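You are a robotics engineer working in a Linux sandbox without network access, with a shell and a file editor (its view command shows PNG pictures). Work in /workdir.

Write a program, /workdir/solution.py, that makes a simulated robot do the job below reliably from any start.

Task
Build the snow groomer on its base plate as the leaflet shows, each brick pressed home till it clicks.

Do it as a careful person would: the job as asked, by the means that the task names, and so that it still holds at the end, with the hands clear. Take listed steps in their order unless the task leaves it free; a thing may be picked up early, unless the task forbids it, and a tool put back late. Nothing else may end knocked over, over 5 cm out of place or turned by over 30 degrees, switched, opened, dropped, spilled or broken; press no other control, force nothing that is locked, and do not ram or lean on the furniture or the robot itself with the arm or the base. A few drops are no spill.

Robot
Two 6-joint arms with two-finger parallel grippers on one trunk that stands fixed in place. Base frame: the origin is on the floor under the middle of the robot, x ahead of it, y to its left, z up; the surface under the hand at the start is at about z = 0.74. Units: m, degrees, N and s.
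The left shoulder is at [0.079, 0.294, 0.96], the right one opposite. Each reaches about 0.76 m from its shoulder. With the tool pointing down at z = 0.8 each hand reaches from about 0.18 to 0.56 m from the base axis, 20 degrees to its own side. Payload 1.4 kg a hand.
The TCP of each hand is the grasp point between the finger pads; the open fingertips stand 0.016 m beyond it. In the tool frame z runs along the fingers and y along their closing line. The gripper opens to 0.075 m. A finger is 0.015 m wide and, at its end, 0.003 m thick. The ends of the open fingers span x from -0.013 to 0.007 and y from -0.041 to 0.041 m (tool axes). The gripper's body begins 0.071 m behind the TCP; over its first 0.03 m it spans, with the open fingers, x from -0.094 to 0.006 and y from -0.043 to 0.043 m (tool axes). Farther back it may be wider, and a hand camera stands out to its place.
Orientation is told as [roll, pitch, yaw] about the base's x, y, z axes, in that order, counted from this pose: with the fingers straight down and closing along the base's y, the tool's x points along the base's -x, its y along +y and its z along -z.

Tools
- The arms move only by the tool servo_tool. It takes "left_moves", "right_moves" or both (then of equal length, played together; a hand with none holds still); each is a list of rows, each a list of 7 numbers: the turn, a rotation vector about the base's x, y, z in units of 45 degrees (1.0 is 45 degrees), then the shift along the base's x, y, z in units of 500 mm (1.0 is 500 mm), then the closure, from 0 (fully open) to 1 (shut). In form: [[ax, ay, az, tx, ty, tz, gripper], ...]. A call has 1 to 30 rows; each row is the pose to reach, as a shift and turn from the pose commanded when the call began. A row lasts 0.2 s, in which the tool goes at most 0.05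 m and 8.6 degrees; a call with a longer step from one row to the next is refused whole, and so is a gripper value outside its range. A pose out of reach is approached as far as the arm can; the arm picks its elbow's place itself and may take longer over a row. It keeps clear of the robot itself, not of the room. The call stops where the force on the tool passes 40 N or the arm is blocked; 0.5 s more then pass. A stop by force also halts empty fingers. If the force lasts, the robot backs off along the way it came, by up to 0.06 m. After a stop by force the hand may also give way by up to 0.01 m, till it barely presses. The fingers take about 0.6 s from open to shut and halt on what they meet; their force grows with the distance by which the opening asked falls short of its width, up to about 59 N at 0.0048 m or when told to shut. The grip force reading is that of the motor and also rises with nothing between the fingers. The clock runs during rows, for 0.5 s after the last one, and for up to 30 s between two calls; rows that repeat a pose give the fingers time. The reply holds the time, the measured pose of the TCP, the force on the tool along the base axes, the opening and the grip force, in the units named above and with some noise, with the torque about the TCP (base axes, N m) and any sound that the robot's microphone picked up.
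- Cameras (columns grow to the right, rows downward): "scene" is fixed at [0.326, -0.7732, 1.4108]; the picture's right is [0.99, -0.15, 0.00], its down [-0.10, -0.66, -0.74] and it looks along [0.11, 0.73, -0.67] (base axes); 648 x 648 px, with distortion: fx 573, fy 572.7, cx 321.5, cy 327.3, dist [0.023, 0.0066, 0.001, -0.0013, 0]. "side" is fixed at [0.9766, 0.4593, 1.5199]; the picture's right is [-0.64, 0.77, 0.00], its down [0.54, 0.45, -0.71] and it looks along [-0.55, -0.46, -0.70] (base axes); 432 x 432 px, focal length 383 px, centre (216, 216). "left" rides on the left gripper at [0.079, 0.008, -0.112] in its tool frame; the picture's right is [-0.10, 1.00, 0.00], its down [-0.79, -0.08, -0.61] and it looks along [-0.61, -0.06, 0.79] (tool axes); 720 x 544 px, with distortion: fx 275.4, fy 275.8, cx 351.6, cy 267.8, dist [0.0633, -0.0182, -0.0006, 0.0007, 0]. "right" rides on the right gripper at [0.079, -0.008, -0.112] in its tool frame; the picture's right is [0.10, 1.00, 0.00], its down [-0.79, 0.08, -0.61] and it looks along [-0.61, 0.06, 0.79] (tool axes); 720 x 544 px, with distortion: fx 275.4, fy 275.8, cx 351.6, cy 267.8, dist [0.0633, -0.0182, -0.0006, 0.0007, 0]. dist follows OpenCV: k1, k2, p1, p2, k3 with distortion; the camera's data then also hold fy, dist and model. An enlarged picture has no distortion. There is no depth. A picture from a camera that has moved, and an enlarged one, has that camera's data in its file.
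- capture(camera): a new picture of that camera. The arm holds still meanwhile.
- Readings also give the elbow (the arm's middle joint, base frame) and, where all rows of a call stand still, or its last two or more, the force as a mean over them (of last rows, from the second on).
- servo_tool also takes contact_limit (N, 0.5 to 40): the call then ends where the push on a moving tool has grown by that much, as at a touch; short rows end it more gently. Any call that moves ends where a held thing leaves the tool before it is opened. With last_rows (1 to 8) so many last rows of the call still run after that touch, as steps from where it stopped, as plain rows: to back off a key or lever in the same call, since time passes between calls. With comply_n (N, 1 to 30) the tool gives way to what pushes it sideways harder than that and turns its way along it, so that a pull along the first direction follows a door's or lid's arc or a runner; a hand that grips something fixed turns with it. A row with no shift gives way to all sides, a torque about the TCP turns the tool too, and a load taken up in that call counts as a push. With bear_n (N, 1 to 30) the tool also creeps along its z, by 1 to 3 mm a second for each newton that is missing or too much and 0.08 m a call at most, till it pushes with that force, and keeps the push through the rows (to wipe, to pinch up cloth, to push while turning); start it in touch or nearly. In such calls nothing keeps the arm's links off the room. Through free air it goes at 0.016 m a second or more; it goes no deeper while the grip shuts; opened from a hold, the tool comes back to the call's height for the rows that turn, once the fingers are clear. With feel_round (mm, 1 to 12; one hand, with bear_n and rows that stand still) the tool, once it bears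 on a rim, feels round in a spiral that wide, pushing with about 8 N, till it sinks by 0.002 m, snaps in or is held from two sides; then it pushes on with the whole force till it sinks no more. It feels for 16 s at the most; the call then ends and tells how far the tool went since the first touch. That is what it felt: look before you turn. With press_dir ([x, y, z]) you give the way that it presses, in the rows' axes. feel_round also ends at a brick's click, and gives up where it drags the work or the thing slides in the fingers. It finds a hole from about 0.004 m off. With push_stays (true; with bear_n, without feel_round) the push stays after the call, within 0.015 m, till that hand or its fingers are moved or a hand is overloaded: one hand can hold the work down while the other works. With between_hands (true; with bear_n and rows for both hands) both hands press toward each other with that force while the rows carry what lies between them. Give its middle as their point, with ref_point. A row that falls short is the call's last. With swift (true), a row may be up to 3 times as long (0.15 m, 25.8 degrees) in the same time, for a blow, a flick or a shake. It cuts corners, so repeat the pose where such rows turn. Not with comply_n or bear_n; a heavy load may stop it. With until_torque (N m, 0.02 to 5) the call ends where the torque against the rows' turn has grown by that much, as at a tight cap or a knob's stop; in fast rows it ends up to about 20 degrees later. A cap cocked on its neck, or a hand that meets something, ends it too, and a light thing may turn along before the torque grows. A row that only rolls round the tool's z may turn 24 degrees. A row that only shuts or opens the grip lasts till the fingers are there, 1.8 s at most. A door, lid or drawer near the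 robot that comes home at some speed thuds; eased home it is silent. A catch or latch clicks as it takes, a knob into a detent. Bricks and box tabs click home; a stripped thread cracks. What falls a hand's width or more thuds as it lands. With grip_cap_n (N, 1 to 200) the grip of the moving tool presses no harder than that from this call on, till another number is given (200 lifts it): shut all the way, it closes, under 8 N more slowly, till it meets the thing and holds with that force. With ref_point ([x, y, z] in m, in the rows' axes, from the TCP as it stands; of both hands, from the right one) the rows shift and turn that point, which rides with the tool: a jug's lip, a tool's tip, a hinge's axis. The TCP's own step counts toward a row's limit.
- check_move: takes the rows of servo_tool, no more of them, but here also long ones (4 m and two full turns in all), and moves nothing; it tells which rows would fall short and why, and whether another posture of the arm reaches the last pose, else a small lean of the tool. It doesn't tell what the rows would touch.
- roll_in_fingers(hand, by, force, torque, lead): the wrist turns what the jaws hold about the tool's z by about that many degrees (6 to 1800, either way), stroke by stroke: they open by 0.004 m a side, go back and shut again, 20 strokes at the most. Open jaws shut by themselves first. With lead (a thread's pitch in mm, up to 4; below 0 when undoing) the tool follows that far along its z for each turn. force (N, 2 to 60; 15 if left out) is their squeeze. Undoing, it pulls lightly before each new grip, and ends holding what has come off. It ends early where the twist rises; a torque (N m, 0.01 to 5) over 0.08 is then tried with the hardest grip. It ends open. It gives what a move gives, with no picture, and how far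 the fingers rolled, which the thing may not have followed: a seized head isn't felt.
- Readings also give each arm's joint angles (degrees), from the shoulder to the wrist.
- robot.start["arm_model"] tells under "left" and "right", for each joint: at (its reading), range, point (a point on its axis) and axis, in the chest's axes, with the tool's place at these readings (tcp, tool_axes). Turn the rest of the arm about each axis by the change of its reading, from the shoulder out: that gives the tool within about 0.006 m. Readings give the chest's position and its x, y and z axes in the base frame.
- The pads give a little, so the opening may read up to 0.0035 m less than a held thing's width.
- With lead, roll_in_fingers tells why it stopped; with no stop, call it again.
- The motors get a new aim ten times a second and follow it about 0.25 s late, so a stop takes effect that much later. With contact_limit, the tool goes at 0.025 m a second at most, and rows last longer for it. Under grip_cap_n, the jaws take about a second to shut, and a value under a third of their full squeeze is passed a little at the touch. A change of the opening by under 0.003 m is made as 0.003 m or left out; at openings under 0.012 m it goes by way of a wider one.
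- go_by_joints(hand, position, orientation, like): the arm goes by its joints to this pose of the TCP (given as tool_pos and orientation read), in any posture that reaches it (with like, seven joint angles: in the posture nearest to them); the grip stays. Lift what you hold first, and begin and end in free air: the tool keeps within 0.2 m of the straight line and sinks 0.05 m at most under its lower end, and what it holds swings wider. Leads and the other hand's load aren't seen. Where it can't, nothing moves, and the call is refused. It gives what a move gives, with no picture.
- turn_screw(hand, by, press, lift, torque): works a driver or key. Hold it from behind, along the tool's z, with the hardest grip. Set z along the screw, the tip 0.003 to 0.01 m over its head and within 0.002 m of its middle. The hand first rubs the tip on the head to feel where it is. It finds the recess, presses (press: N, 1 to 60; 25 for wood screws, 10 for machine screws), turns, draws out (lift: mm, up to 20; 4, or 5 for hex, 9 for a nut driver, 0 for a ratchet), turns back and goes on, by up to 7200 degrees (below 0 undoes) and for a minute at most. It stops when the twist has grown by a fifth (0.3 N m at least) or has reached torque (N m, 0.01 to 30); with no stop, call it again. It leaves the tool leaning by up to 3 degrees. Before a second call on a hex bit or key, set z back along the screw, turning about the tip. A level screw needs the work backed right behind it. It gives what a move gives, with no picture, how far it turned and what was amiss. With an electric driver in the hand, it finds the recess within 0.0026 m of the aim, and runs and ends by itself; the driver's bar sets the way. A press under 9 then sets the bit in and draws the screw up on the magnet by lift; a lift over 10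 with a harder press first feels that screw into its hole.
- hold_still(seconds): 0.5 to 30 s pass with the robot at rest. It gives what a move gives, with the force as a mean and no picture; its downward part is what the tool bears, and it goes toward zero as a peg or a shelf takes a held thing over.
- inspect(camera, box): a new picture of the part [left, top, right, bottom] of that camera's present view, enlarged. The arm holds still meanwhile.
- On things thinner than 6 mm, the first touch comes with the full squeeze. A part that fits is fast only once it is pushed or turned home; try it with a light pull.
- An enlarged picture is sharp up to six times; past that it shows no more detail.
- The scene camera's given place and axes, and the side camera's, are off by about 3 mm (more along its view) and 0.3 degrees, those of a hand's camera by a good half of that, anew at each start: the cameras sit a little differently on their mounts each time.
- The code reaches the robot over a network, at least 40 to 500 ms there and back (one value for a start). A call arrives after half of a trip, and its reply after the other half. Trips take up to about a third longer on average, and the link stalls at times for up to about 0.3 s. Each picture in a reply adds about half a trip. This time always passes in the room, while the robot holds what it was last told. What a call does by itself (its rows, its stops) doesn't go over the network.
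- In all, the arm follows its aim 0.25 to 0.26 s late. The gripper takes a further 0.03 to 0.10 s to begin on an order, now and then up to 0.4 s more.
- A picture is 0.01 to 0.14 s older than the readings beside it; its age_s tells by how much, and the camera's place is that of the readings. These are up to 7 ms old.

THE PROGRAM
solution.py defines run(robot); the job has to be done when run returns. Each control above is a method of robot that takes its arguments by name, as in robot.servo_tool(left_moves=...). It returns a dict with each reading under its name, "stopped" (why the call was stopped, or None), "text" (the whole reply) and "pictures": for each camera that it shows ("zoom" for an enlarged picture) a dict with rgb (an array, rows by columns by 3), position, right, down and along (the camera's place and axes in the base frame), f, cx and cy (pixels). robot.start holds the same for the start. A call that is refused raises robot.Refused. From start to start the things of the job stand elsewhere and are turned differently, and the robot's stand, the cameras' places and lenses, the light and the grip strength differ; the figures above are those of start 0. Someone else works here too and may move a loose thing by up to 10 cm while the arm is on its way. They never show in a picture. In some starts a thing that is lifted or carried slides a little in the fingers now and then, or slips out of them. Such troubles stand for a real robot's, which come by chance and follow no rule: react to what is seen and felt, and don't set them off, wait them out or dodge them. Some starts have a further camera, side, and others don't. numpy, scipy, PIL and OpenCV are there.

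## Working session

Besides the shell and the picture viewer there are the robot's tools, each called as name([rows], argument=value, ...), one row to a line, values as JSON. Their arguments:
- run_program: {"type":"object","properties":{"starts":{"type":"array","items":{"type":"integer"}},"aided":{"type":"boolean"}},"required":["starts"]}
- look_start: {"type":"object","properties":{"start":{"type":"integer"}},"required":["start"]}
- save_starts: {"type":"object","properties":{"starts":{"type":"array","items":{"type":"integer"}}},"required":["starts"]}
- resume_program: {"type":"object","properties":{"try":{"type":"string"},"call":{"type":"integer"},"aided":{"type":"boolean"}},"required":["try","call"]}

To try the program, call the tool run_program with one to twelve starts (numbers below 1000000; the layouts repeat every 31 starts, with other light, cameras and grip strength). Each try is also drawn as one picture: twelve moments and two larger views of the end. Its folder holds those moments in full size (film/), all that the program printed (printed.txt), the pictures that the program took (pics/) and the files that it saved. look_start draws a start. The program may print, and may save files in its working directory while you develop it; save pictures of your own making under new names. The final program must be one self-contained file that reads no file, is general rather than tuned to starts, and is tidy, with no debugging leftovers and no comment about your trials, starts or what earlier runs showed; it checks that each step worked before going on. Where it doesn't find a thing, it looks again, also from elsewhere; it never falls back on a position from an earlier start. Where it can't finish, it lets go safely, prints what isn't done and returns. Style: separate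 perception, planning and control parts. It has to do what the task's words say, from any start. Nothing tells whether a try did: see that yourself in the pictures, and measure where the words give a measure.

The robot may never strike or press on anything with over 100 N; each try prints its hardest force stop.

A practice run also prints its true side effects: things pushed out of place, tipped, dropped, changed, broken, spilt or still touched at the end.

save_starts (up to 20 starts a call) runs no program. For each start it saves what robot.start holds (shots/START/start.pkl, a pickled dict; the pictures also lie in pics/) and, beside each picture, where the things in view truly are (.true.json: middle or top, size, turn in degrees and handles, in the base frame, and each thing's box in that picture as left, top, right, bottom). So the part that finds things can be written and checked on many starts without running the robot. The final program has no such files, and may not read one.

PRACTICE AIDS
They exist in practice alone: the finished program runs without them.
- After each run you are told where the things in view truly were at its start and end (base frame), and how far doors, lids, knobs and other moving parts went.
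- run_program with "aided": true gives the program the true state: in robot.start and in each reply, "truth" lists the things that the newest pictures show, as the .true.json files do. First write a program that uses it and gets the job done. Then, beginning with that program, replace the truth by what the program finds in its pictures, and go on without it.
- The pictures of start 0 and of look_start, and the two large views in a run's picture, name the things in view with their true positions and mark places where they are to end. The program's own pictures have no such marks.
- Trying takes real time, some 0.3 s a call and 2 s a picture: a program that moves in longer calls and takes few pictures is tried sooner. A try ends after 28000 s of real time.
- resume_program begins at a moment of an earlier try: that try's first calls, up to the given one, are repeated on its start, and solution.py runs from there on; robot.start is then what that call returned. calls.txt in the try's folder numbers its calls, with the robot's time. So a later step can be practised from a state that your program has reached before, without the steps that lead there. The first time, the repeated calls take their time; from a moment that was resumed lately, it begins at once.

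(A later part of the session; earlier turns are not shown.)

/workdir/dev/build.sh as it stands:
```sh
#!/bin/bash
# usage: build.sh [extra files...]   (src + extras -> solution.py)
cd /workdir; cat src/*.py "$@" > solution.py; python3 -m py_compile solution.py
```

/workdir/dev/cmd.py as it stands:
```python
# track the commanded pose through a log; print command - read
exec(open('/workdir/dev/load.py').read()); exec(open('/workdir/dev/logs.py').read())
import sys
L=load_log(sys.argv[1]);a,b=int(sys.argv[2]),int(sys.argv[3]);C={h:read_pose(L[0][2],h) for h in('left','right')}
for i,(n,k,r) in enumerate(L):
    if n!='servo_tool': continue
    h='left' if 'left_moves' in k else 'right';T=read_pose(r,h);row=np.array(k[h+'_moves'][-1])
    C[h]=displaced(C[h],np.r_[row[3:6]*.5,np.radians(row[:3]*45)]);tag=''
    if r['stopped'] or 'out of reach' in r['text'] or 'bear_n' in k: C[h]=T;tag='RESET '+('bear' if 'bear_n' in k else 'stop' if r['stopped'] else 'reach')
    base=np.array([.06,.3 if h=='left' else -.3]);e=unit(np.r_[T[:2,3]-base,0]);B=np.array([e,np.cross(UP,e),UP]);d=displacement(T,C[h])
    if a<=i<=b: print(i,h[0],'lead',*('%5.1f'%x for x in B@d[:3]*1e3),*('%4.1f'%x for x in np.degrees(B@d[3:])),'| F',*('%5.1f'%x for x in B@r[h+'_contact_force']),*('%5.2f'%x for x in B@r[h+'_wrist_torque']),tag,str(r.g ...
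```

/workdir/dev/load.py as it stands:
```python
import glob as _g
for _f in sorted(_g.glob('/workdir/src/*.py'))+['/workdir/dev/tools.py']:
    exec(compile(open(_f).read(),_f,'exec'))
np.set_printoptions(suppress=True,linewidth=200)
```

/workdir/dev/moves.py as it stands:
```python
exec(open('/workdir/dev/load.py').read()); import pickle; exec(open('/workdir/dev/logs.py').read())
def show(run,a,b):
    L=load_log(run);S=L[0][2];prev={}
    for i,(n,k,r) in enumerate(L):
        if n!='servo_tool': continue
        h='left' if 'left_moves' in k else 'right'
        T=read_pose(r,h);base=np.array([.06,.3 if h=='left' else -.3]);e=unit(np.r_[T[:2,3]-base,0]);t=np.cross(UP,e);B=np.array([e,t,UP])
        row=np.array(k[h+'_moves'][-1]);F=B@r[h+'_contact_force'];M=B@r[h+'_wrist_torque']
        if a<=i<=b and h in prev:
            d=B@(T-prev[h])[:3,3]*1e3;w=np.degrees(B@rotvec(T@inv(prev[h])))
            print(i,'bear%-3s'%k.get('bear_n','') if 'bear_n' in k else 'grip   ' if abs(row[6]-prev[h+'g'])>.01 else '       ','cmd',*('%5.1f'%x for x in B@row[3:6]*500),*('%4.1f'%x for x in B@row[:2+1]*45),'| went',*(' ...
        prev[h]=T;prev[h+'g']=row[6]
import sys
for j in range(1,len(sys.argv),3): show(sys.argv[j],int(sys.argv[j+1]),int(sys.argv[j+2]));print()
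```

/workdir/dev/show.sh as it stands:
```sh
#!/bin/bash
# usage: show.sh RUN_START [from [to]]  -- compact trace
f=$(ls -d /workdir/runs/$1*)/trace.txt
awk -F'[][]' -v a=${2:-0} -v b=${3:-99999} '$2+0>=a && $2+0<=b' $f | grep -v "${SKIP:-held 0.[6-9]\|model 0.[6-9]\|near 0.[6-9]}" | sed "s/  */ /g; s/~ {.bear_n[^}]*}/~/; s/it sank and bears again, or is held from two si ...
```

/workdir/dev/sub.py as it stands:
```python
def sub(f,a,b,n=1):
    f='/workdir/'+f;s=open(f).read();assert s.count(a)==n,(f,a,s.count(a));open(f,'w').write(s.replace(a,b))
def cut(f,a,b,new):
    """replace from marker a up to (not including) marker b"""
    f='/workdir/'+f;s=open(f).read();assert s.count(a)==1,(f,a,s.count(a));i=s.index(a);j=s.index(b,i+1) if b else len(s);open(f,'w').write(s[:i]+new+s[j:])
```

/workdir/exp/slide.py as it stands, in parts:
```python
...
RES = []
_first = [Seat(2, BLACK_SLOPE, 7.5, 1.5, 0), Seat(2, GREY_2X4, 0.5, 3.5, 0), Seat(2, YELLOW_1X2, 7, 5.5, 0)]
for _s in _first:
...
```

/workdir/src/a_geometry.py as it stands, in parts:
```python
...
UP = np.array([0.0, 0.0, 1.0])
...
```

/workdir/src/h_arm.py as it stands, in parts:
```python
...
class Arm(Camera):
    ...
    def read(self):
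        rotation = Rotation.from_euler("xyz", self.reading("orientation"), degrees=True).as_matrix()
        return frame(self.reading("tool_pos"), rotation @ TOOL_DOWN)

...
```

run_program(starts=[1,3,4,5,7], aided=true)

```text
start 1: the program ran to its end; ended at 155 s after 62 calls; force stops 0; side effects: none; picture: runs/028_start1/film.png
truly, at the start (base frame, m): light blue base plate middle [0.447, -0.015, 0.745], turned 5.0 degrees; yellow two-by-four sloped brick middle [0.556, -0.213, 0.752], turned -1.0 degrees; grey two-by-four brick middle [0.538, 0.189, 0.752], turned -146.0 degrees; black two-by-two sloped brick middle [0.408, -0.467, 0.752], turned 164.0 degrees; black two-by-two sloped brick middle [0.386, -0.274, 0.752], turned -128.0 degrees; black two-by-four brick middle [0.623, -0.385, 0.752], turned -131.0 degrees; black two-by-four brick middle [0.433, 0.214, 0.752], turned -95.0 degrees; red two-by-six brick middle [0.493, 0.464, 0.752], turned -130.0 degrees; yellow one-by-two brick middle [0.533, -0.123, 0.752], turned -160.0 degrees; yellow one-by-two brick middle [0.729, 0.257, 0.752], turned -78.0 degrees; red two-by-six brick middle [0.409, -0.197, 0.752], turned -153.0 degrees; white two-by-four brick middle [0.615, 0.097, 0.752], turned 60.0 degrees; red two-by-four sloped brick middle [0.655, -0.147, 0.752], turned -23.0 degrees; red two-by-four building plate middle [0.623, -0.509, 0.745], turned 99.0 degrees; orange round brick middle [0.514, 0.095, 0.752], turned 9.0 degrees; grey round brick middle [0.374, 0.092, 0.752], turned 125.0 degrees
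truly, at the end (base frame, m): light blue base plate middle [0.447, -0.015, 0.745], turned 5.0 degrees; yellow two-by-four sloped brick middle [0.556, -0.213, 0.752], turned -1.0 degrees; grey two-by-four brick middle [0.538, 0.189, 0.752], turned -146.0 degrees; black two-by-two sloped brick middle [0.408, -0.467, 0.752], turned 164.0 degrees; black two-by-two sloped brick middle [0.386, -0.274, 0.752], turned -128.0 degrees; black two-by-four brick middle [0.623, -0.385, 0.752], turned -131.0 degrees; black two-by-four brick middle [0.433, 0.214, 0.752], turned -95.0 degrees; red two-by-six brick middle [0.493, 0.464, 0.752], turned -130.0 degrees; yellow one-by-two brick middle [0.533, -0.123, 0.752], turned -160.0 degrees; yellow one-by-two brick middle [0.729, 0.257, 0.752], turned -78.0 degrees; red two-by-six brick middle [0.409, -0.197, 0.752], turned -153.0 degrees; white two-by-four brick middle [0.615, 0.097, 0.752], turned 60.0 degrees; red two-by-four sloped brick middle [0.655, -0.147, 0.752], turned -23.0 degrees; red two-by-four building plate middle [0.623, -0.509, 0.745], turned 99.0 degrees; orange round brick middle [0.514, 0.095, 0.752], turned 9.0 degrees; grey round brick middle [0.374, 0.092, 0.752], turned 125.0 degrees
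no way on is seen
no way on is seen
not done: the black 2x2 slope of step 2
not done: the grey 2x4 brick of step 2
not done: the yellow 1x2 brick of step 2
not done: the yellow 2x4 slope of step 2
not done: the black 2x2 slope of step 3
not done: the black 2x4 brick of step 4
not done: the black 2x4 brick of step 4
not done: the yellow 1x2 brick of step 5
not done: the red 2x6 brick of step 5
not done: the red 2x6 brick of step 6
not done: the white 2x4 brick of step 7
not done: the red 2x4 plate of step 8
not done: the red 2x4 slope of step 8
not done: the grey round brick of step 9
not done: the orange round brick of step 9

start 3: the program ran to its end; ended at 133 s after 62 calls; force stops 0; side effects: none; picture: runs/028_start3/film.png
truly, at the start (base frame, m): light blue base plate middle [0.432, -0.115, 0.745], turned 111.0 degrees; yellow two-by-four sloped brick middle [0.612, -0.445, 0.752], turned -164.0 degrees; grey two-by-four brick middle [0.34, 0.2, 0.752], turned -97.0 degrees; black two-by-two sloped brick middle [0.42, -0.413, 0.752], turned 24.0 degrees; black two-by-two sloped brick middle [0.378, -0.336, 0.752], turned 153.0 degrees; black two-by-four brick middle [0.581, -0.1, 0.752], turned -30.0 degrees; black two-by-four brick middle [0.57, 0.118, 0.752], turned 30.0 degrees; red two-by-six brick middle [0.623, 0.234, 0.752], turned -84.0 degrees; yellow one-by-two brick middle [0.39, 0.063, 0.752], turned -9.0 degrees; yellow one-by-two brick middle [0.353, 0.129, 0.752], turned 162.0 degrees; red two-by-six brick middle [0.63, -0.328, 0.752], turned -32.0 degrees; white two-by-four brick middle [0.328, 0.306, 0.752], turned -121.0 degrees; red two-by-four sloped brick middle [0.385, -0.495, 0.752], turned 133.0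 degrees; red two-by-four building plate middle [0.497, -0.573, 0.745], turned -70.0 degrees; orange round brick middle [0.397, 0.265, 0.752], turned 77.0 degrees; grey round brick middle [0.292, -0.086, 0.752], turned 132.0 degrees
truly, at the end (base frame, m): light blue base plate middle [0.432, -0.115, 0.745], turned 111.0 degrees; yellow two-by-four sloped brick middle [0.612, -0.445, 0.752], turned -164.0 degrees; grey two-by-four brick middle [0.34, 0.2, 0.752], turned -97.0 degrees; black two-by-two sloped brick middle [0.42, -0.413, 0.752], turned 24.0 degrees; black two-by-two sloped brick middle [0.378, -0.336, 0.752], turned 153.0 degrees; black two-by-four brick middle [0.581, -0.1, 0.752], turned -30.0 degrees; black two-by-four brick middle [0.57, 0.118, 0.752], turned 30.0 degrees; red two-by-six brick middle [0.623, 0.234, 0.752], turned -84.0 degrees; yellow one-by-two brick middle [0.39, 0.063, 0.752], turned -9.0 degrees; yellow one-by-two brick middle [0.353, 0.129, 0.752], turned 162.0 degrees; red two-by-six brick middle [0.63, -0.328, 0.752], turned -32.0 degrees; white two-by-four brick middle [0.328, 0.306, 0.752], turned -121.0 degrees; red two-by-four sloped brick middle [0.385, -0.495, 0.752], turned 133.0 degrees; red two-by-four building plate middle [0.497, -0.573, 0.745], turned -70.0 degrees; orange round brick middle [0.397, 0.265, 0.752], turned 77.0 degrees; grey round brick middle [0.292, -0.086, 0.752], turned 132.0 degrees
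no way on is seen
no way on is seen
not done: the black 2x2 slope of step 2
not done: the grey 2x4 brick of step 2
not done: the yellow 1x2 brick of step 2
not done: the yellow 2x4 slope of step 2
not done: the black 2x2 slope of step 3
not done: the black 2x4 brick of step 4
not done: the black 2x4 brick of step 4
not done: the yellow 1x2 brick of step 5
not done: the red 2x6 brick of step 5
not done: the red 2x6 brick of step 6
not done: the white 2x4 brick of step 7
not done: the red 2x4 plate of step 8
not done: the red 2x4 slope of step 8
not done: the grey round brick of step 9
not done: the orange round brick of step 9

start 4: the program ran to its end; ended at 173 s after 63 calls; force stops 0; side effects: none; picture: runs/028_start4/film.png
truly, at the start (base frame, m): light blue base plate middle [0.527, -0.096, 0.745], turned 92.0 degrees; yellow two-by-four sloped brick middle [0.495, -0.268, 0.752], turned 83.0 degrees; grey two-by-four brick middle [0.526, 0.09, 0.752], turned -121.0 degrees; black two-by-two sloped brick middle [0.647, -0.402, 0.752], turned -50.0 degrees; black two-by-two sloped brick middle [0.581, -0.453, 0.752], turned 104.0 degrees; black two-by-four brick middle [0.498, -0.402, 0.752], turned 167.0 degrees; black two-by-four brick middle [0.402, -0.02, 0.752], turned -169.0 degrees; red two-by-six brick middle [0.601, 0.359, 0.752], turned -36.0 degrees; yellow one-by-two brick middle [0.677, -0.024, 0.752], turned 180.0 degrees; yellow one-by-two brick middle [0.454, 0.092, 0.752], turned -64.0 degrees; red two-by-six brick middle [0.639, -0.303, 0.752], turned -143.0 degrees; white two-by-four brick middle [0.424, 0.32, 0.752], turned 142.0 degrees; red two-by-four sloped brick middle [0.481, -0.554, 0.752], turned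 -117.0 degrees; red two-by-four building plate middle [0.373, -0.142, 0.745], turned 90.0 degrees; orange round brick middle [0.374, 0.046, 0.752], turned 122.0 degrees; grey round brick middle [0.517, 0.193, 0.752], turned -179.0 degrees
truly, at the end (base frame, m): light blue base plate middle [0.527, -0.096, 0.745], turned 92.0 degrees; yellow two-by-four sloped brick middle [0.495, -0.268, 0.752], turned 83.0 degrees; grey two-by-four brick middle [0.526, 0.09, 0.752], turned -121.0 degrees; black two-by-two sloped brick middle [0.647, -0.402, 0.752], turned -50.0 degrees; black two-by-two sloped brick middle [0.581, -0.453, 0.752], turned 104.0 degrees; black two-by-four brick middle [0.498, -0.402, 0.752], turned 167.0 degrees; black two-by-four brick middle [0.402, -0.02, 0.752], turned -169.0 degrees; red two-by-six brick middle [0.601, 0.359, 0.752], turned -36.0 degrees; yellow one-by-two brick middle [0.677, -0.024, 0.752], turned 180.0 degrees; yellow one-by-two brick middle [0.454, 0.092, 0.752], turned -64.0 degrees; red two-by-six brick middle [0.639, -0.303, 0.752], turned -143.0 degrees; white two-by-four brick middle [0.424, 0.32, 0.752], turned 142.0 degrees; red two-by-four sloped brick middle [0.481, -0.554, 0.752], turned -117.0 degrees; red two-by-four building plate middle [0.373, -0.142, 0.745], turned 90.0 degrees; orange round brick middle [0.374, 0.046, 0.752], turned 122.0 degrees; grey round brick middle [0.517, 0.193, 0.752], turned -179.0 degrees
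no way on is seen
no way on is seen
not done: the black 2x2 slope of step 2
not done: the grey 2x4 brick of step 2
not done: the yellow 1x2 brick of step 2
not done: the yellow 2x4 slope of step 2
not done: the black 2x2 slope of step 3
not done: the black 2x4 brick of step 4
not done: the black 2x4 brick of step 4
not done: the yellow 1x2 brick of step 5
not done: the red 2x6 brick of step 5
not done: the red 2x6 brick of step 6
not done: the white 2x4 brick of step 7
not done: the red 2x4 plate of step 8
not done: the red 2x4 slope of step 8
not done: the grey round brick of step 9
not done: the orange round brick of step 9

start 5: the program ran to its end; ended at 167 s after 63 calls; force stops 0; side effects: none; picture: runs/028_start5/film.png
truly, at the start (base frame, m): light blue base plate middle [0.489, -0.115, 0.745], turned 94.0 degrees; yellow two-by-four sloped brick middle [0.431, -0.476, 0.752], turned -101.0 degrees; grey two-by-four brick middle [0.339, 0.3, 0.752], turned -15.0 degrees; black two-by-two sloped brick middle [0.709, -0.389, 0.752], turned 18.0 degrees; black two-by-two sloped brick middle [0.474, -0.348, 0.752], turned -5.0 degrees; black two-by-four brick middle [0.66, -0.313, 0.752], turned 117.0 degrees; black two-by-four brick middle [0.436, 0.045, 0.752], turned -96.0 degrees; red two-by-six brick middle [0.421, 0.213, 0.752], turned -127.0 degrees; yellow one-by-two brick middle [0.381, 0.01, 0.752], turned 18.0 degrees; yellow one-by-two brick middle [0.602, 0.057, 0.752], turned 160.0 degrees; red two-by-six brick middle [0.329, -0.411, 0.752], turned 79.0 degrees; white two-by-four brick middle [0.544, 0.325, 0.752], turned 114.0 degrees; red two-by-four sloped brick middle [0.605, -0.508, 0.752], turned 147.0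 degrees; red two-by-four building plate middle [0.392, -0.302, 0.745], turned 24.0 degrees; orange round brick middle [0.357, -0.237, 0.752], turned -121.0 degrees; grey round brick middle [0.486, 0.057, 0.752], turned 63.0 degrees
truly, at the end (base frame, m): light blue base plate middle [0.489, -0.115, 0.745], turned 94.0 degrees; yellow two-by-four sloped brick middle [0.431, -0.476, 0.752], turned -101.0 degrees; grey two-by-four brick middle [0.339, 0.3, 0.752], turned -15.0 degrees; black two-by-two sloped brick middle [0.709, -0.389, 0.752], turned 18.0 degrees; black two-by-two sloped brick middle [0.474, -0.348, 0.752], turned -5.0 degrees; black two-by-four brick middle [0.66, -0.313, 0.752], turned 117.0 degrees; black two-by-four brick middle [0.436, 0.045, 0.752], turned -96.0 degrees; red two-by-six brick middle [0.421, 0.213, 0.752], turned -127.0 degrees; yellow one-by-two brick middle [0.381, 0.01, 0.752], turned 18.0 degrees; yellow one-by-two brick middle [0.602, 0.057, 0.752], turned 160.0 degrees; red two-by-six brick middle [0.329, -0.411, 0.752], turned 79.0 degrees; white two-by-four brick middle [0.544, 0.325, 0.752], turned 114.0 degrees; red two-by-four sloped brick middle [0.605, -0.508, 0.752], turned 147.0 degrees; red two-by-four building plate middle [0.392, -0.302, 0.745], turned 24.0 degrees; orange round brick middle [0.357, -0.237, 0.752], turned -121.0 degrees; grey round brick middle [0.486, 0.057, 0.752], turned 63.0 degrees
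no way on is seen
no way on is seen
not done: the black 2x2 slope of step 2
not done: the grey 2x4 brick of step 2
not done: the yellow 1x2 brick of step 2
not done: the yellow 2x4 slope of step 2
not done: the black 2x2 slope of step 3
not done: the black 2x4 brick of step 4
not done: the black 2x4 brick of step 4
not done: the yellow 1x2 brick of step 5
not done: the red 2x6 brick of step 5
not done: the red 2x6 brick of step 6
not done: the white 2x4 brick of step 7
not done: the red 2x4 plate of step 8
not done: the red 2x4 slope of step 8
not done: the grey round brick of step 9
not done: the orange round brick of step 9

start 7: the program ran to its end; ended at 135 s after 67 calls; force stops 0; side effects: none; picture: runs/028_start7/film.png
truly, at the start (base frame, m): light blue base plate middle [0.62, -0.016, 0.745], turned 21.0 degrees; yellow two-by-four sloped brick middle [0.651, -0.49, 0.752], turned 132.0 degrees; grey two-by-four brick middle [0.57, 0.192, 0.752], turned -87.0 degrees; black two-by-two sloped brick middle [0.443, -0.422, 0.752], turned 159.0 degrees; black two-by-two sloped brick middle [0.533, -0.376, 0.752], turned 19.0 degrees; black two-by-four brick middle [0.636, -0.289, 0.752], turned 19.0 degrees; black two-by-four brick middle [0.441, 0.185, 0.752], turned 61.0 degrees; red two-by-six brick middle [0.544, 0.305, 0.752], turned 132.0 degrees; yellow one-by-two brick middle [0.473, -0.109, 0.752], turned -94.0 degrees; yellow one-by-two brick middle [0.428, 0.28, 0.752], turned -166.0 degrees; red two-by-six brick middle [0.527, -0.484, 0.752], turned 65.0 degrees; white two-by-four brick middle [0.416, 0.046, 0.752], turned -8.0 degrees; red two-by-four sloped brick middle [0.452, -0.274, 0.752], turned -118.0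 degrees; red two-by-four building plate middle [0.592, -0.176, 0.745], turned 110.0 degrees; orange round brick middle [0.501, 0.388, 0.752], turned -84.0 degrees; grey round brick middle [0.62, 0.14, 0.752], turned -165.0 degrees
truly, at the end (base frame, m): light blue base plate middle [0.62, -0.016, 0.745], turned 21.0 degrees; yellow two-by-four sloped brick middle [0.651, -0.49, 0.752], turned 132.0 degrees; grey two-by-four brick middle [0.57, 0.192, 0.752], turned -87.0 degrees; black two-by-two sloped brick middle [0.443, -0.422, 0.752], turned 159.0 degrees; black two-by-two sloped brick middle [0.533, -0.376, 0.752], turned 19.0 degrees; black two-by-four brick middle [0.636, -0.289, 0.752], turned 19.0 degrees; black two-by-four brick middle [0.441, 0.185, 0.752], turned 61.0 degrees; red two-by-six brick middle [0.544, 0.305, 0.752], turned 132.0 degrees; yellow one-by-two brick middle [0.473, -0.109, 0.752], turned -94.0 degrees; yellow one-by-two brick middle [0.428, 0.28, 0.752], turned -166.0 degrees; red two-by-six brick middle [0.527, -0.484, 0.752], turned 65.0 degrees; white two-by-four brick middle [0.416, 0.046, 0.752], turned -8.0 degrees; red two-by-four sloped brick middle [0.452, -0.274, 0.752], turned -118.0 degrees; red two-by-four building plate middle [0.592, -0.176, 0.745], turned 110.0 degrees; orange round brick middle [0.501, 0.388, 0.752], turned -84.0 degrees; grey round brick middle [0.62, 0.14, 0.752], turned -165.0 degrees
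no way on is seen
no way on is seen
not done: the black 2x2 slope of step 2
not done: the grey 2x4 brick of step 2
not done: the yellow 1x2 brick of step 2
not done: the yellow 2x4 slope of step 2
not done: the black 2x2 slope of step 3
not done: the black 2x4 brick of step 4
not done: the black 2x4 brick of step 4
not done: the yellow 1x2 brick of step 5
not done: the red 2x6 brick of step 5
not done: the red 2x6 brick of step 6
not done: the white 2x4 brick of step 7
not done: the red 2x4 plate of step 8
not done: the red 2x4 slope of step 8
not done: the grey round brick of step 9
not done: the orange round brick of step 9
```

```bash
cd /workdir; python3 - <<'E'
exec(open('/workdir/dev/sub.py').read())
cut('exp/slide.py','_first = [','_rng = ','')
E
sed -n 1,8p exp/slide.py; dev/build.sh dev/trace.py exp/slide.py
```

```text
# ---- experiment: light landing and sliding on the studs
RES = []
_rng = np.random.default_rng(int(time.time() * 1e3) % 100000)

def _land(self, error, aside, depth):
    hand, lead = self.hand, 0.0
```

run_program(starts=[1,3,4,5], aided=true)

```text
start 1: the program ran to its end; ended at 507 s after 293 calls; force stops 0; side effects: none; picture: runs/029_start1/film.png
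truly, at the start (base frame, m): light blue base plate middle [0.447, -0.015, 0.745], turned 5.0 degrees; yellow two-by-four sloped brick middle [0.556, -0.213, 0.752], turned -1.0 degrees; grey two-by-four brick middle [0.538, 0.189, 0.752], turned -146.0 degrees; black two-by-two sloped brick middle [0.408, -0.467, 0.752], turned 164.0 degrees; black two-by-two sloped brick middle [0.386, -0.274, 0.752], turned -128.0 degrees; black two-by-four brick middle [0.623, -0.385, 0.752], turned -131.0 degrees; black two-by-four brick middle [0.433, 0.214, 0.752], turned -95.0 degrees; red two-by-six brick middle [0.493, 0.464, 0.752], turned -130.0 degrees; yellow one-by-two brick middle [0.533, -0.123, 0.752], turned -160.0 degrees; yellow one-by-two brick middle [0.729, 0.257, 0.752], turned -78.0 degrees; red two-by-six brick middle [0.409, -0.197, 0.752], turned -153.0 degrees; white two-by-four brick middle [0.615, 0.097, 0.752], turned 60.0 degrees; red two-by-four sloped brick middle [0.655, -0.147, 0.752], turned -23.0 degrees; red two-by-four building plate middle [0.623, -0.509, 0.745], turned 99.0 degrees; orange round brick middle [0.514, 0.095, 0.752], turned 9.0 degrees; grey round brick middle [0.374, 0.092, 0.752], turned 125.0 degrees
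truly, at the end (base frame, m): light blue base plate middle [0.442, -0.117, 0.745], turned 88.0 degrees; yellow two-by-four sloped brick middle [0.445, -0.037, 0.758], turned 88.0 degrees; grey two-by-four brick middle [0.44, -0.197, 0.758], turned -2.0 degrees; black two-by-two sloped brick middle [0.408, -0.467, 0.752], turned 164.0 degrees; black two-by-two sloped brick middle [0.475, -0.086, 0.758], turned 88.0 degrees; black two-by-four brick middle [0.623, -0.385, 0.752], turned -131.0 degrees; black two-by-four brick middle [0.433, 0.214, 0.752], turned -95.0 degrees; red two-by-six brick middle [0.493, 0.464, 0.752], turned -130.0 degrees; yellow one-by-two brick middle [0.55, -0.31, 0.752], turned 165.0 degrees; yellow one-by-two brick middle [0.729, 0.257, 0.752], turned -78.0 degrees; red two-by-six brick middle [0.471, -0.349, 0.752], turned -90.0 degrees; white two-by-four brick middle [0.615, 0.097, 0.752], turned 60.0 degrees; red two-by-four sloped brick middle [0.655, -0.147, 0.752], turned -23.0 degrees; red two-by-four building plate middle [0.623, -0.509, 0.745], turned 99.0 degrees; orange round brick middle [0.514, 0.095, 0.752], turned 9.0 degrees; grey round brick middle [0.374, 0.092, 0.752], turned 125.0 degrees

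start 3: the program ran to its end; ended at 311 s after 221 calls; force stops 0; side effects: none; picture: runs/029_start3/film.png
truly, at the start (base frame, m): light blue base plate middle [0.432, -0.115, 0.745], turned 111.0 degrees; yellow two-by-four sloped brick middle [0.612, -0.445, 0.752], turned -164.0 degrees; grey two-by-four brick middle [0.34, 0.2, 0.752], turned -97.0 degrees; black two-by-two sloped brick middle [0.42, -0.413, 0.752], turned 24.0 degrees; black two-by-two sloped brick middle [0.378, -0.336, 0.752], turned 153.0 degrees; black two-by-four brick middle [0.581, -0.1, 0.752], turned -30.0 degrees; black two-by-four brick middle [0.57, 0.118, 0.752], turned 30.0 degrees; red two-by-six brick middle [0.623, 0.234, 0.752], turned -84.0 degrees; yellow one-by-two brick middle [0.39, 0.063, 0.752], turned -9.0 degrees; yellow one-by-two brick middle [0.353, 0.129, 0.752], turned 162.0 degrees; red two-by-six brick middle [0.63, -0.328, 0.752], turned -32.0 degrees; white two-by-four brick middle [0.328, 0.306, 0.752], turned -121.0 degrees; red two-by-four sloped brick middle [0.385, -0.495, 0.752], turned 133.0 degrees; red two-by-four building plate middle [0.497, -0.573, 0.745], turned -70.0 degrees; orange round brick middle [0.397, 0.265, 0.752], turned 77.0 degrees; grey round brick middle [0.292, -0.086, 0.752], turned 132.0 degrees
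truly, at the end (base frame, m): light blue base plate middle [0.431, -0.116, 0.745], turned 111.0 degrees; yellow two-by-four sloped brick middle [0.46, -0.191, 0.758], turned -69.0 degrees; grey two-by-four brick middle [0.402, -0.041, 0.758], turned -159.0 degrees; black two-by-two sloped brick middle [0.42, -0.413, 0.752], turned 24.0 degrees; black two-by-two sloped brick middle [0.413, -0.157, 0.758], turned -69.0 degrees; black two-by-four brick middle [0.581, -0.1, 0.752], turned -30.0 degrees; black two-by-four brick middle [0.57, 0.118, 0.752], turned 30.0 degrees; red two-by-six brick middle [0.623, 0.234, 0.752], turned -84.0 degrees; yellow one-by-two brick middle [0.39, 0.063, 0.752], turned -9.0 degrees; yellow one-by-two brick middle [0.353, 0.129, 0.752], turned 162.0 degrees; red two-by-six brick middle [0.63, -0.328, 0.752], turned -32.0 degrees; white two-by-four brick middle [0.328, 0.306, 0.752], turned -121.0 degrees; red two-by-four sloped brick middle [0.385, -0.495, 0.752], turned 133.0 degrees; red two-by-four building plate middle [0.497, -0.573, 0.745], turned -70.0 degrees; orange round brick middle [0.397, 0.265, 0.752], turned 77.0 degrees; grey round brick middle [0.292, -0.086, 0.752], turned 132.0 degrees

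start 4: the program ran to its end; ended at 476 s after 219 calls; force stops 0; side effects: none; picture: runs/029_start4/film.png
truly, at the start (base frame, m): light blue base plate middle [0.527, -0.096, 0.745], turned 92.0 degrees; yellow two-by-four sloped brick middle [0.495, -0.268, 0.752], turned 83.0 degrees; grey two-by-four brick middle [0.526, 0.09, 0.752], turned -121.0 degrees; black two-by-two sloped brick middle [0.647, -0.402, 0.752], turned -50.0 degrees; black two-by-two sloped brick middle [0.581, -0.453, 0.752], turned 104.0 degrees; black two-by-four brick middle [0.498, -0.402, 0.752], turned 167.0 degrees; black two-by-four brick middle [0.402, -0.02, 0.752], turned -169.0 degrees; red two-by-six brick middle [0.601, 0.359, 0.752], turned -36.0 degrees; yellow one-by-two brick middle [0.677, -0.024, 0.752], turned 180.0 degrees; yellow one-by-two brick middle [0.454, 0.092, 0.752], turned -64.0 degrees; red two-by-six brick middle [0.639, -0.303, 0.752], turned -143.0 degrees; white two-by-four brick middle [0.424, 0.32, 0.752], turned 142.0 degrees; red two-by-four sloped brick middle [0.481, -0.554, 0.752], turned -117.0 degrees; red two-by-four building plate middle [0.373, -0.142, 0.745], turned 90.0 degrees; orange round brick middle [0.374, 0.046, 0.752], turned 122.0 degrees; grey round brick middle [0.517, 0.193, 0.752], turned -179.0 degrees
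truly, at the end (base frame, m): light blue base plate middle [0.476, -0.244, 0.745], turned 75.0 degrees; yellow two-by-four sloped brick middle [0.497, -0.166, 0.758], turned 75.0 degrees; grey two-by-four brick middle [0.456, -0.321, 0.758], turned 165.0 degrees; black two-by-two sloped brick middle [0.647, -0.402, 0.752], turned -50.0 degrees; black two-by-two sloped brick middle [0.516, -0.221, 0.758], turned 75.0 degrees; black two-by-four brick middle [0.468, -0.485, 0.752], turned 171.0 degrees; black two-by-four brick middle [0.402, -0.02, 0.752], turned -169.0 degrees; red two-by-six brick middle [0.601, 0.359, 0.752], turned -36.0 degrees; yellow one-by-two brick middle [0.677, -0.024, 0.752], turned 180.0 degrees; yellow one-by-two brick middle [0.454, 0.092, 0.752], turned -64.0 degrees; red two-by-six brick middle [0.639, -0.303, 0.752], turned -143.0 degrees; white two-by-four brick middle [0.424, 0.32, 0.752], turned 142.0 degrees; red two-by-four sloped brick middle [0.481, -0.554, 0.752], turned -117.0 degrees; red two-by-four building plate middle [0.373, -0.142, 0.745], turned 90.0 degrees; orange round brick middle [0.374, 0.046, 0.752], turned 122.0 degrees; grey round brick middle [0.517, 0.193, 0.752], turned -179.0 degrees

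start 5: the program ran to its end; ended at 397 s after 197 calls; force stops 0; side effects: none; picture: runs/029_start5/film.png
truly, at the start (base frame, m): light blue base plate middle [0.489, -0.115, 0.745], turned 94.0 degrees; yellow two-by-four sloped brick middle [0.431, -0.476, 0.752], turned -101.0 degrees; grey two-by-four brick middle [0.339, 0.3, 0.752], turned -15.0 degrees; black two-by-two sloped brick middle [0.709, -0.389, 0.752], turned 18.0 degrees; black two-by-two sloped brick middle [0.474, -0.348, 0.752], turned -5.0 degrees; black two-by-four brick middle [0.66, -0.313, 0.752], turned 117.0 degrees; black two-by-four brick middle [0.436, 0.045, 0.752], turned -96.0 degrees; red two-by-six brick middle [0.421, 0.213, 0.752], turned -127.0 degrees; yellow one-by-two brick middle [0.381, 0.01, 0.752], turned 18.0 degrees; yellow one-by-two brick middle [0.602, 0.057, 0.752], turned 160.0 degrees; red two-by-six brick middle [0.329, -0.411, 0.752], turned 79.0 degrees; white two-by-four brick middle [0.544, 0.325, 0.752], turned 114.0 degrees; red two-by-four sloped brick middle [0.605, -0.508, 0.752], turned 147.0 degrees; red two-by-four building plate middle [0.392, -0.302, 0.745], turned 24.0 degrees; orange round brick middle [0.357, -0.237, 0.752], turned -121.0 degrees; grey round brick middle [0.486, 0.057, 0.752], turned 63.0 degrees
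truly, at the end (base frame, m): light blue base plate middle [0.453, -0.118, 0.745], turned 103.0 degrees; yellow two-by-four sloped brick middle [0.471, -0.196, 0.758], turned -77.0 degrees; grey two-by-four brick middle [0.434, -0.04, 0.758], turned -167.0 degrees; black two-by-two sloped brick middle [0.709, -0.389, 0.752], turned 18.0 degrees; black two-by-two sloped brick middle [0.429, -0.156, 0.758], turned -77.0 degrees; black two-by-four brick middle [0.66, -0.313, 0.752], turned 117.0 degrees; black two-by-four brick middle [0.436, 0.045, 0.752], turned -96.0 degrees; red two-by-six brick middle [0.421, 0.213, 0.752], turned -127.0 degrees; yellow one-by-two brick middle [0.381, 0.01, 0.752], turned 18.0 degrees; yellow one-by-two brick middle [0.602, 0.057, 0.752], turned 160.0 degrees; red two-by-six brick middle [0.329, -0.411, 0.752], turned 79.0 degrees; white two-by-four brick middle [0.544, 0.325, 0.752], turned 114.0 degrees; red two-by-four sloped brick middle [0.605, -0.508, 0.752], turned 147.0 degrees; red two-by-four building plate middle [0.392, -0.302, 0.745], turned 24.0 degrees; orange round brick middle [0.357, -0.237, 0.752], turned -121.0 degrees; grey round brick middle [0.486, 0.057, 0.752], turned 63.0 degrees
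the right hand doesn't get its fingertips down beside the studs
```

```bash
cd /workdir; cat > /tmp/t4.py <<'E'
exec(open('/workdir/dev/load.py').read())
import glob
for f in sorted(glob.glob('/workdir/runs/029*/slide.pkl')):
    for r in pickle.load(open(f,'rb')):
        B=np.array([r['out'],np.cross(UP,r['out']),UP])
        s='%s %-6s d%.1f aim %4.1f %4.1f'%(f.split('/')[-2][9:],r['shape'][:6],r['depth']*1e3,*(B@r['aside']*1e3)[:2])
        p=None
        for x in r['snaps']:
            s+=' | %4.1f %4.1f %3.1f F%4.1f'%(*(B@x['e'][:3,3]*1e3),x['F'][2])
            if p is not None: s+=' pl%.1f'%(np.linalg.norm((x['plate']-p)[:2,3])*1e3)
            p=x['plate']
        if 'after' in r: s+=' || %4.1f %4.1f %3.1f'%tuple(B@r['after'][:3,3]*1e3)
        print(s)
E
python3 /tmp/t4.py; grep -h "CAUGHT\|click\|pop" runs/029*/trace.txt | cut -c1-60 | tr '\n' ' '
```

```text
1 grey 2 d1.5 aim  0.8 -0.9 |  1.2 -1.0 4.2 F 2.1 |  0.9 -0.9 4.2 F 3.2 pl1.9 |  0.9 -0.7 4.2 F 4.6 pl2.0 || -0.9 -0.4 5.0
1 grey 2 d3.0 aim  0.1 -1.2 |  0.7 -0.3 4.9 F 1.1 |  0.0 -0.1 3.2 F 1.3 pl0.8 ||  0.0 -0.1 3.4
1 yellow d1.5 aim  1.2  0.2 |  1.9  1.4 4.3 F 1.5 |  1.7  1.4 4.6 F 3.5 pl1.5 |  0.7  1.1 4.8 F 2.2 pl1.4 || -6.4  1.1 4.5
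1 yellow d3.0 aim  1.1 -0.5 |  0.8 -0.9 4.2 F 6.1 |  0.8 -0.9 4.3 F 7.6 pl1.8 |  0.7 -0.9 4.6 F 8.9 pl0.7 || -1.6  0.7 4.3
1 yellow d4.5 aim -0.6  1.1 | -0.9  1.0 4.2 F 5.6 | -0.6  0.9 4.2 F 3.9 pl1.3 | -0.6  0.7 4.1 F 6.4 pl1.5 || -0.5 -0.3 5.8
1 yellow d1.5 aim -0.4 -1.1 |  0.8 -2.4 5.4 F 0.6 |  0.2 -1.5 4.4 F 2.4 pl1.0 |  0.1  0.2 3.4 F 0.2 pl3.5 ||  0.1  0.1 3.5
1 black  d1.5 aim -1.0  0.6 | -1.1  0.7 4.4 F 1.1 |  2.1 -0.5 4.2 F 1.1 pl0.3 |  2.2 -0.6 4.4 F 1.4 pl0.8 || -2.4  0.1 5.9
1 black  d3.0 aim -0.7  1.0 | -0.4  0.9 5.2 F 1.8 |  0.9  0.4 4.5 F 0.4 pl2.3 |  0.9  0.3 4.5 F 2.0 pl0.4 || -1.5 -0.3 6.5
1 black  d4.5 aim  0.7 -1.0 |  0.9 -0.9 4.5 F 5.8 |  1.0 -0.9 4.7 F 6.2 pl1.0 |  1.0 -0.9 4.8 F 8.0 pl1.0 || -4.8  0.3 5.4
1 black  d1.5 aim -1.1  0.3 | -2.5  0.9 4.3 F 2.7 |  0.1  0.0 3.5 F 1.9 pl1.0
3 grey 2 d1.5 aim -0.4  1.1 | -0.6  1.4 4.3 F 2.6 | -0.6  1.4 4.2 F 2.7 pl3.1 |  1.3 -1.4 4.1 F 1.8 pl0.5 ||  2.5 -1.4 6.3
3 grey 2 d3.0 aim -1.0  0.6 | -1.1  0.2 4.1 F 0.3 |  0.6  0.2 3.9 F 0.9 pl1.3 |  0.0  0.1 3.3 F 2.9 pl0.3 ||  0.0  0.1 3.3
3 yellow d1.5 aim  1.1  0.6 |  0.1  1.6 4.0 F 4.1 |  0.1  1.4 4.0 F 1.8 pl2.4 |  0.2 -2.3 3.9 F 1.1 pl0.1 || -0.6 -2.2 4.5
3 yellow d3.0 aim  0.9  0.8 |  0.7  1.0 5.0 F-0.4 | -0.6  1.2 4.0 F 0.8 pl1.7 |  1.7 -1.2 4.8 F 0.7 pl0.7 ||  0.3 -1.1 8.0
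3 yellow d4.5 aim  0.4 -1.1 | -0.3 -1.9 4.1 F 4.2 | -0.1 -0.2 4.0 F 0.7 pl2.0 || -1.2  0.2 6.3
3 yellow d1.5 aim -0.9  0.8 | -0.7  1.6 5.6 F 0.5 |  1.6 -0.6 4.3 F 0.6 pl0.6 | -0.2 -0.8 4.0 F-0.9 pl0.9 || -2.3 -0.6 6.5
3 yellow d3.0 aim  0.8 -0.9 | -0.1 -0.4 3.2 F 2.4 || -0.1 -0.4 3.2
3 black  d1.5 aim  0.8 -0.9 |  1.2 -0.3 4.7 F 0.3 | -0.2  0.1 3.3 F 0.7 pl0.9
4 grey 2 d1.5 aim -0.9  0.8 |  0.3  0.4 4.1 F 0.8 | -0.1  0.1 3.4 F 2.7 pl1.3 || -0.1  0.1 3.5
4 yellow d1.5 aim -1.1 -0.3 | -0.7  0.1 4.4 F-1.0 |  3.0  0.5 5.3 F 0.6 pl0.4 |  0.1  0.2 3.3 F 1.1 pl0.3 ||  0.2  0.2 3.5
4 black  d1.5 aim  0.4 -1.1 | -0.4 -1.4 4.1 F 4.2 | -0.5 -1.4 4.2 F 3.2 pl2.3 | -0.0  0.3 3.6 F 1.7 pl0.4
5 grey 2 d1.5 aim  1.1  0.5 |  0.7  0.5 4.6 F 1.1 |  0.2 -0.1 3.3 F 1.7 pl0.6 ||  0.1 -0.1 3.3
5 yellow d1.5 aim  0.3  1.1 | -1.1  1.6 4.2 F 1.6 |  0.0  0.9 4.4 F 1.6 pl2.3 |  1.1 -1.2 4.4 F 4.0 pl0.3 ||  0.2 -1.9 5.2
5 yellow d3.0 aim  0.8  0.9 |  0.0 -0.1 3.6 F 2.3 ||  0.0 -0.1 3.7
5 black  d1.5 aim  0.2 -1.2 | -0.6 -2.6 3.9 F 6.5 | -0.4 -1.8 3.9 F 5.4 pl2.7 | -0.0 -0.3 3.1 F 1.5 pl4.1
[151] CAUGHT [154]       ~ {}  heard: click [224] CAUGHT [227]       ~ {}  heard: click [287] CAUGHT [289]       ~ {}  heard: click [90] CAUGHT [93]       ~ {}  heard: click [183] CAUGHT [185]       ~ {}  heard: click [215] CAUGHT [217]       ~ {}  heard: click [120] CAUGHT [123]       ~ {}  heard: click [152] CAUGHT [155]       ~ {}  heard: click [201] CAUGHT [205]       ~ {}  heard: click, pop [206]       ~ {}  heard: click [207]       ~ {}  heard: pop [216]       ~ {}  heard: click [111] CAUGHT [114]       ~ {}  heard: click [156] CAUGHT [159]       ~ {}  heard: click [191] CAUGHT [193]       ~ {}  heard: click 
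```

```bash
cd /workdir; export OMP_NUM_THREADS=1; python3 dev/cmd.py 029_start4 198 210; python3 dev/moves.py 029_start4 200 208;  SKIP=zzz dev/show.sh 029_start4 196 208; grep -n "pop" runs/027*/trace.txt | cut -c1-90
```

```text
198 r lead   1.5   3.6   1.8  0.8 -0.6 -0.0 | F  -2.5  -0.7   1.7 -0.02  0.01  0.01  
200 r lead   1.2   3.1   5.8  0.8 -0.5 -0.0 | F   1.1  -0.6  -1.5 -0.08 -0.01  0.05  
202 r lead   1.3   2.5   1.6  0.9 -0.5 -0.0 | F   2.0  -0.4   4.9  0.04  0.06  0.08  
203 r lead  -6.6   9.0  -7.0  3.2  1.5  0.1 | F  -1.6  -0.9  14.9  0.02  0.08  0.01  
204 r lead -14.6  15.4 -17.7  5.6  3.3  0.1 | F   3.8  -1.4  27.8  0.22  0.22 -0.02  
205 r lead -20.4  22.0 -20.4  7.2  4.7 -0.3 | F   6.5  -0.4  33.9 -0.03  0.52 -0.04  click, pop
206 r lead -19.6  11.0  -7.9  3.5  4.8 -0.6 | F   5.8  -1.7  15.6  0.01  0.27  0.00  click
207 r lead -11.9   3.7   1.0  1.2  2.8 -0.4 | F   4.7  -1.2   1.8  0.01 -0.28  0.00  pop
208 r lead  -2.5   1.6   1.2  0.6  0.6 -0.1 | F  -0.6   0.1   0.5 -0.04 -0.02  0.02  
209 r lead   0.7   0.7   5.7  0.7 -0.2 -0.0 | F   0.2   0.2  -0.8 -0.01 -0.02 -0.03  
210 r lead   1.7   0.4   5.4  0.4 -0.4  0.2 | F  -1.1  -0.3   0.4  0.01  0.01  0.00  
200         cmd  -0.1  -0.0   5.0  0.0  0.0 -0.0 | went   0.3   0.6   1.0  0.0 -0.1 -0.0 | F   1.1  -0.6  -1.5 -0.08 -0.01  0.05 
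202         cmd   0.0  -0.0  -6.0 -0.0 -0.0  0.0 | went  -0.1   0.5  -1.8 -0.1  0.0 -0.0 | F   2.0  -0.4   4.9  0.04  0.06  0.08 
203         cmd  -9.3   6.6 -13.7  2.3  2.2  0.3 | went  -1.4   0.1  -5.1 -0.0  0.1  0.1 | F  -1.6  -0.9  14.9  0.02  0.08  0.01 
204         cmd -11.3   7.2 -15.1  2.5  2.4 -0.1 | went  -3.2   0.8  -4.4  0.2  0.7 -0.1 | F   3.8  -1.4  27.8  0.22  0.22 -0.02 
205         cmd  -8.8   6.2  -8.3  2.2  1.9 -0.2 | went  -3.0  -0.4  -5.6  0.5  0.4  0.1 | F   6.5  -0.4  33.9 -0.03  0.52 -0.04 click, pop
206         cmd   4.4 -11.0  22.7 -3.8 -0.7 -0.2 | went   3.7   0.1  10.1 -0.0 -0.8 -0.0 | F   5.8  -1.7  15.6  0.01  0.27  0.00 click
207         cmd   2.4  -5.0  11.3 -1.7 -0.5 -0.0 | went  -5.3   2.4   2.4  0.6  1.5 -0.3 | F   4.7  -1.2   1.8  0.01 -0.28  0.00 pop
208 grip    cmd   0.0   0.0   0.0  0.0  0.0  0.0 | went  -9.5   2.1  -0.2  0.6  2.2 -0.3 | F  -0.6   0.1   0.5 -0.04 -0.02  0.02 

[197] E -1.5 -0.1 4.2 0.2 0.4 -0.5 off 1.60 s 0.71 0.82 F -4.5 -2.0 3.2
[199] E 0.2 0.1 3.6 0.0 0.6 -0.4 off 0.33 s 0.71 0.82 F -2.3 -1.1 1.7
[201] E 0.2 0.1 3.3 0.0 0.6 -0.2 off 0.26 s 0.71 0.82 F 1.2 -0.4 -1.5
[201] CAUGHT
[203] press 18 F -1.4 -1.2 14.9 T 0.01 0.08 0.01
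[204] press 30 F 4.0 -0.7 27.8 T 0.18 0.26 -0.02
[205] ~ {} heard: click, pop
[205] press 36 F 6.5 0.8 33.9 T -0.12 0.51 -0.04
[206] ~ {} heard: click
[206] press 10 F 6.0 -0.7 15.6 T -0.04 0.27 0.0
[207] ~ {} heard: pop
[207] press 4 F 4.8 -0.3 1.8 T 0.06 -0.27 0.0
runs/027_start124/trace.txt:131:[268]       ~ {}  heard: pop
runs/027_start124/trace.txt:191:[363]       ~ {}  heard: pop
runs/027_start131/trace.txt:87:[179]       ~ {}  heard: pop
runs/027_start131/trace.txt:503:[855]       ~ {} the force on the tool passed its limit at
```

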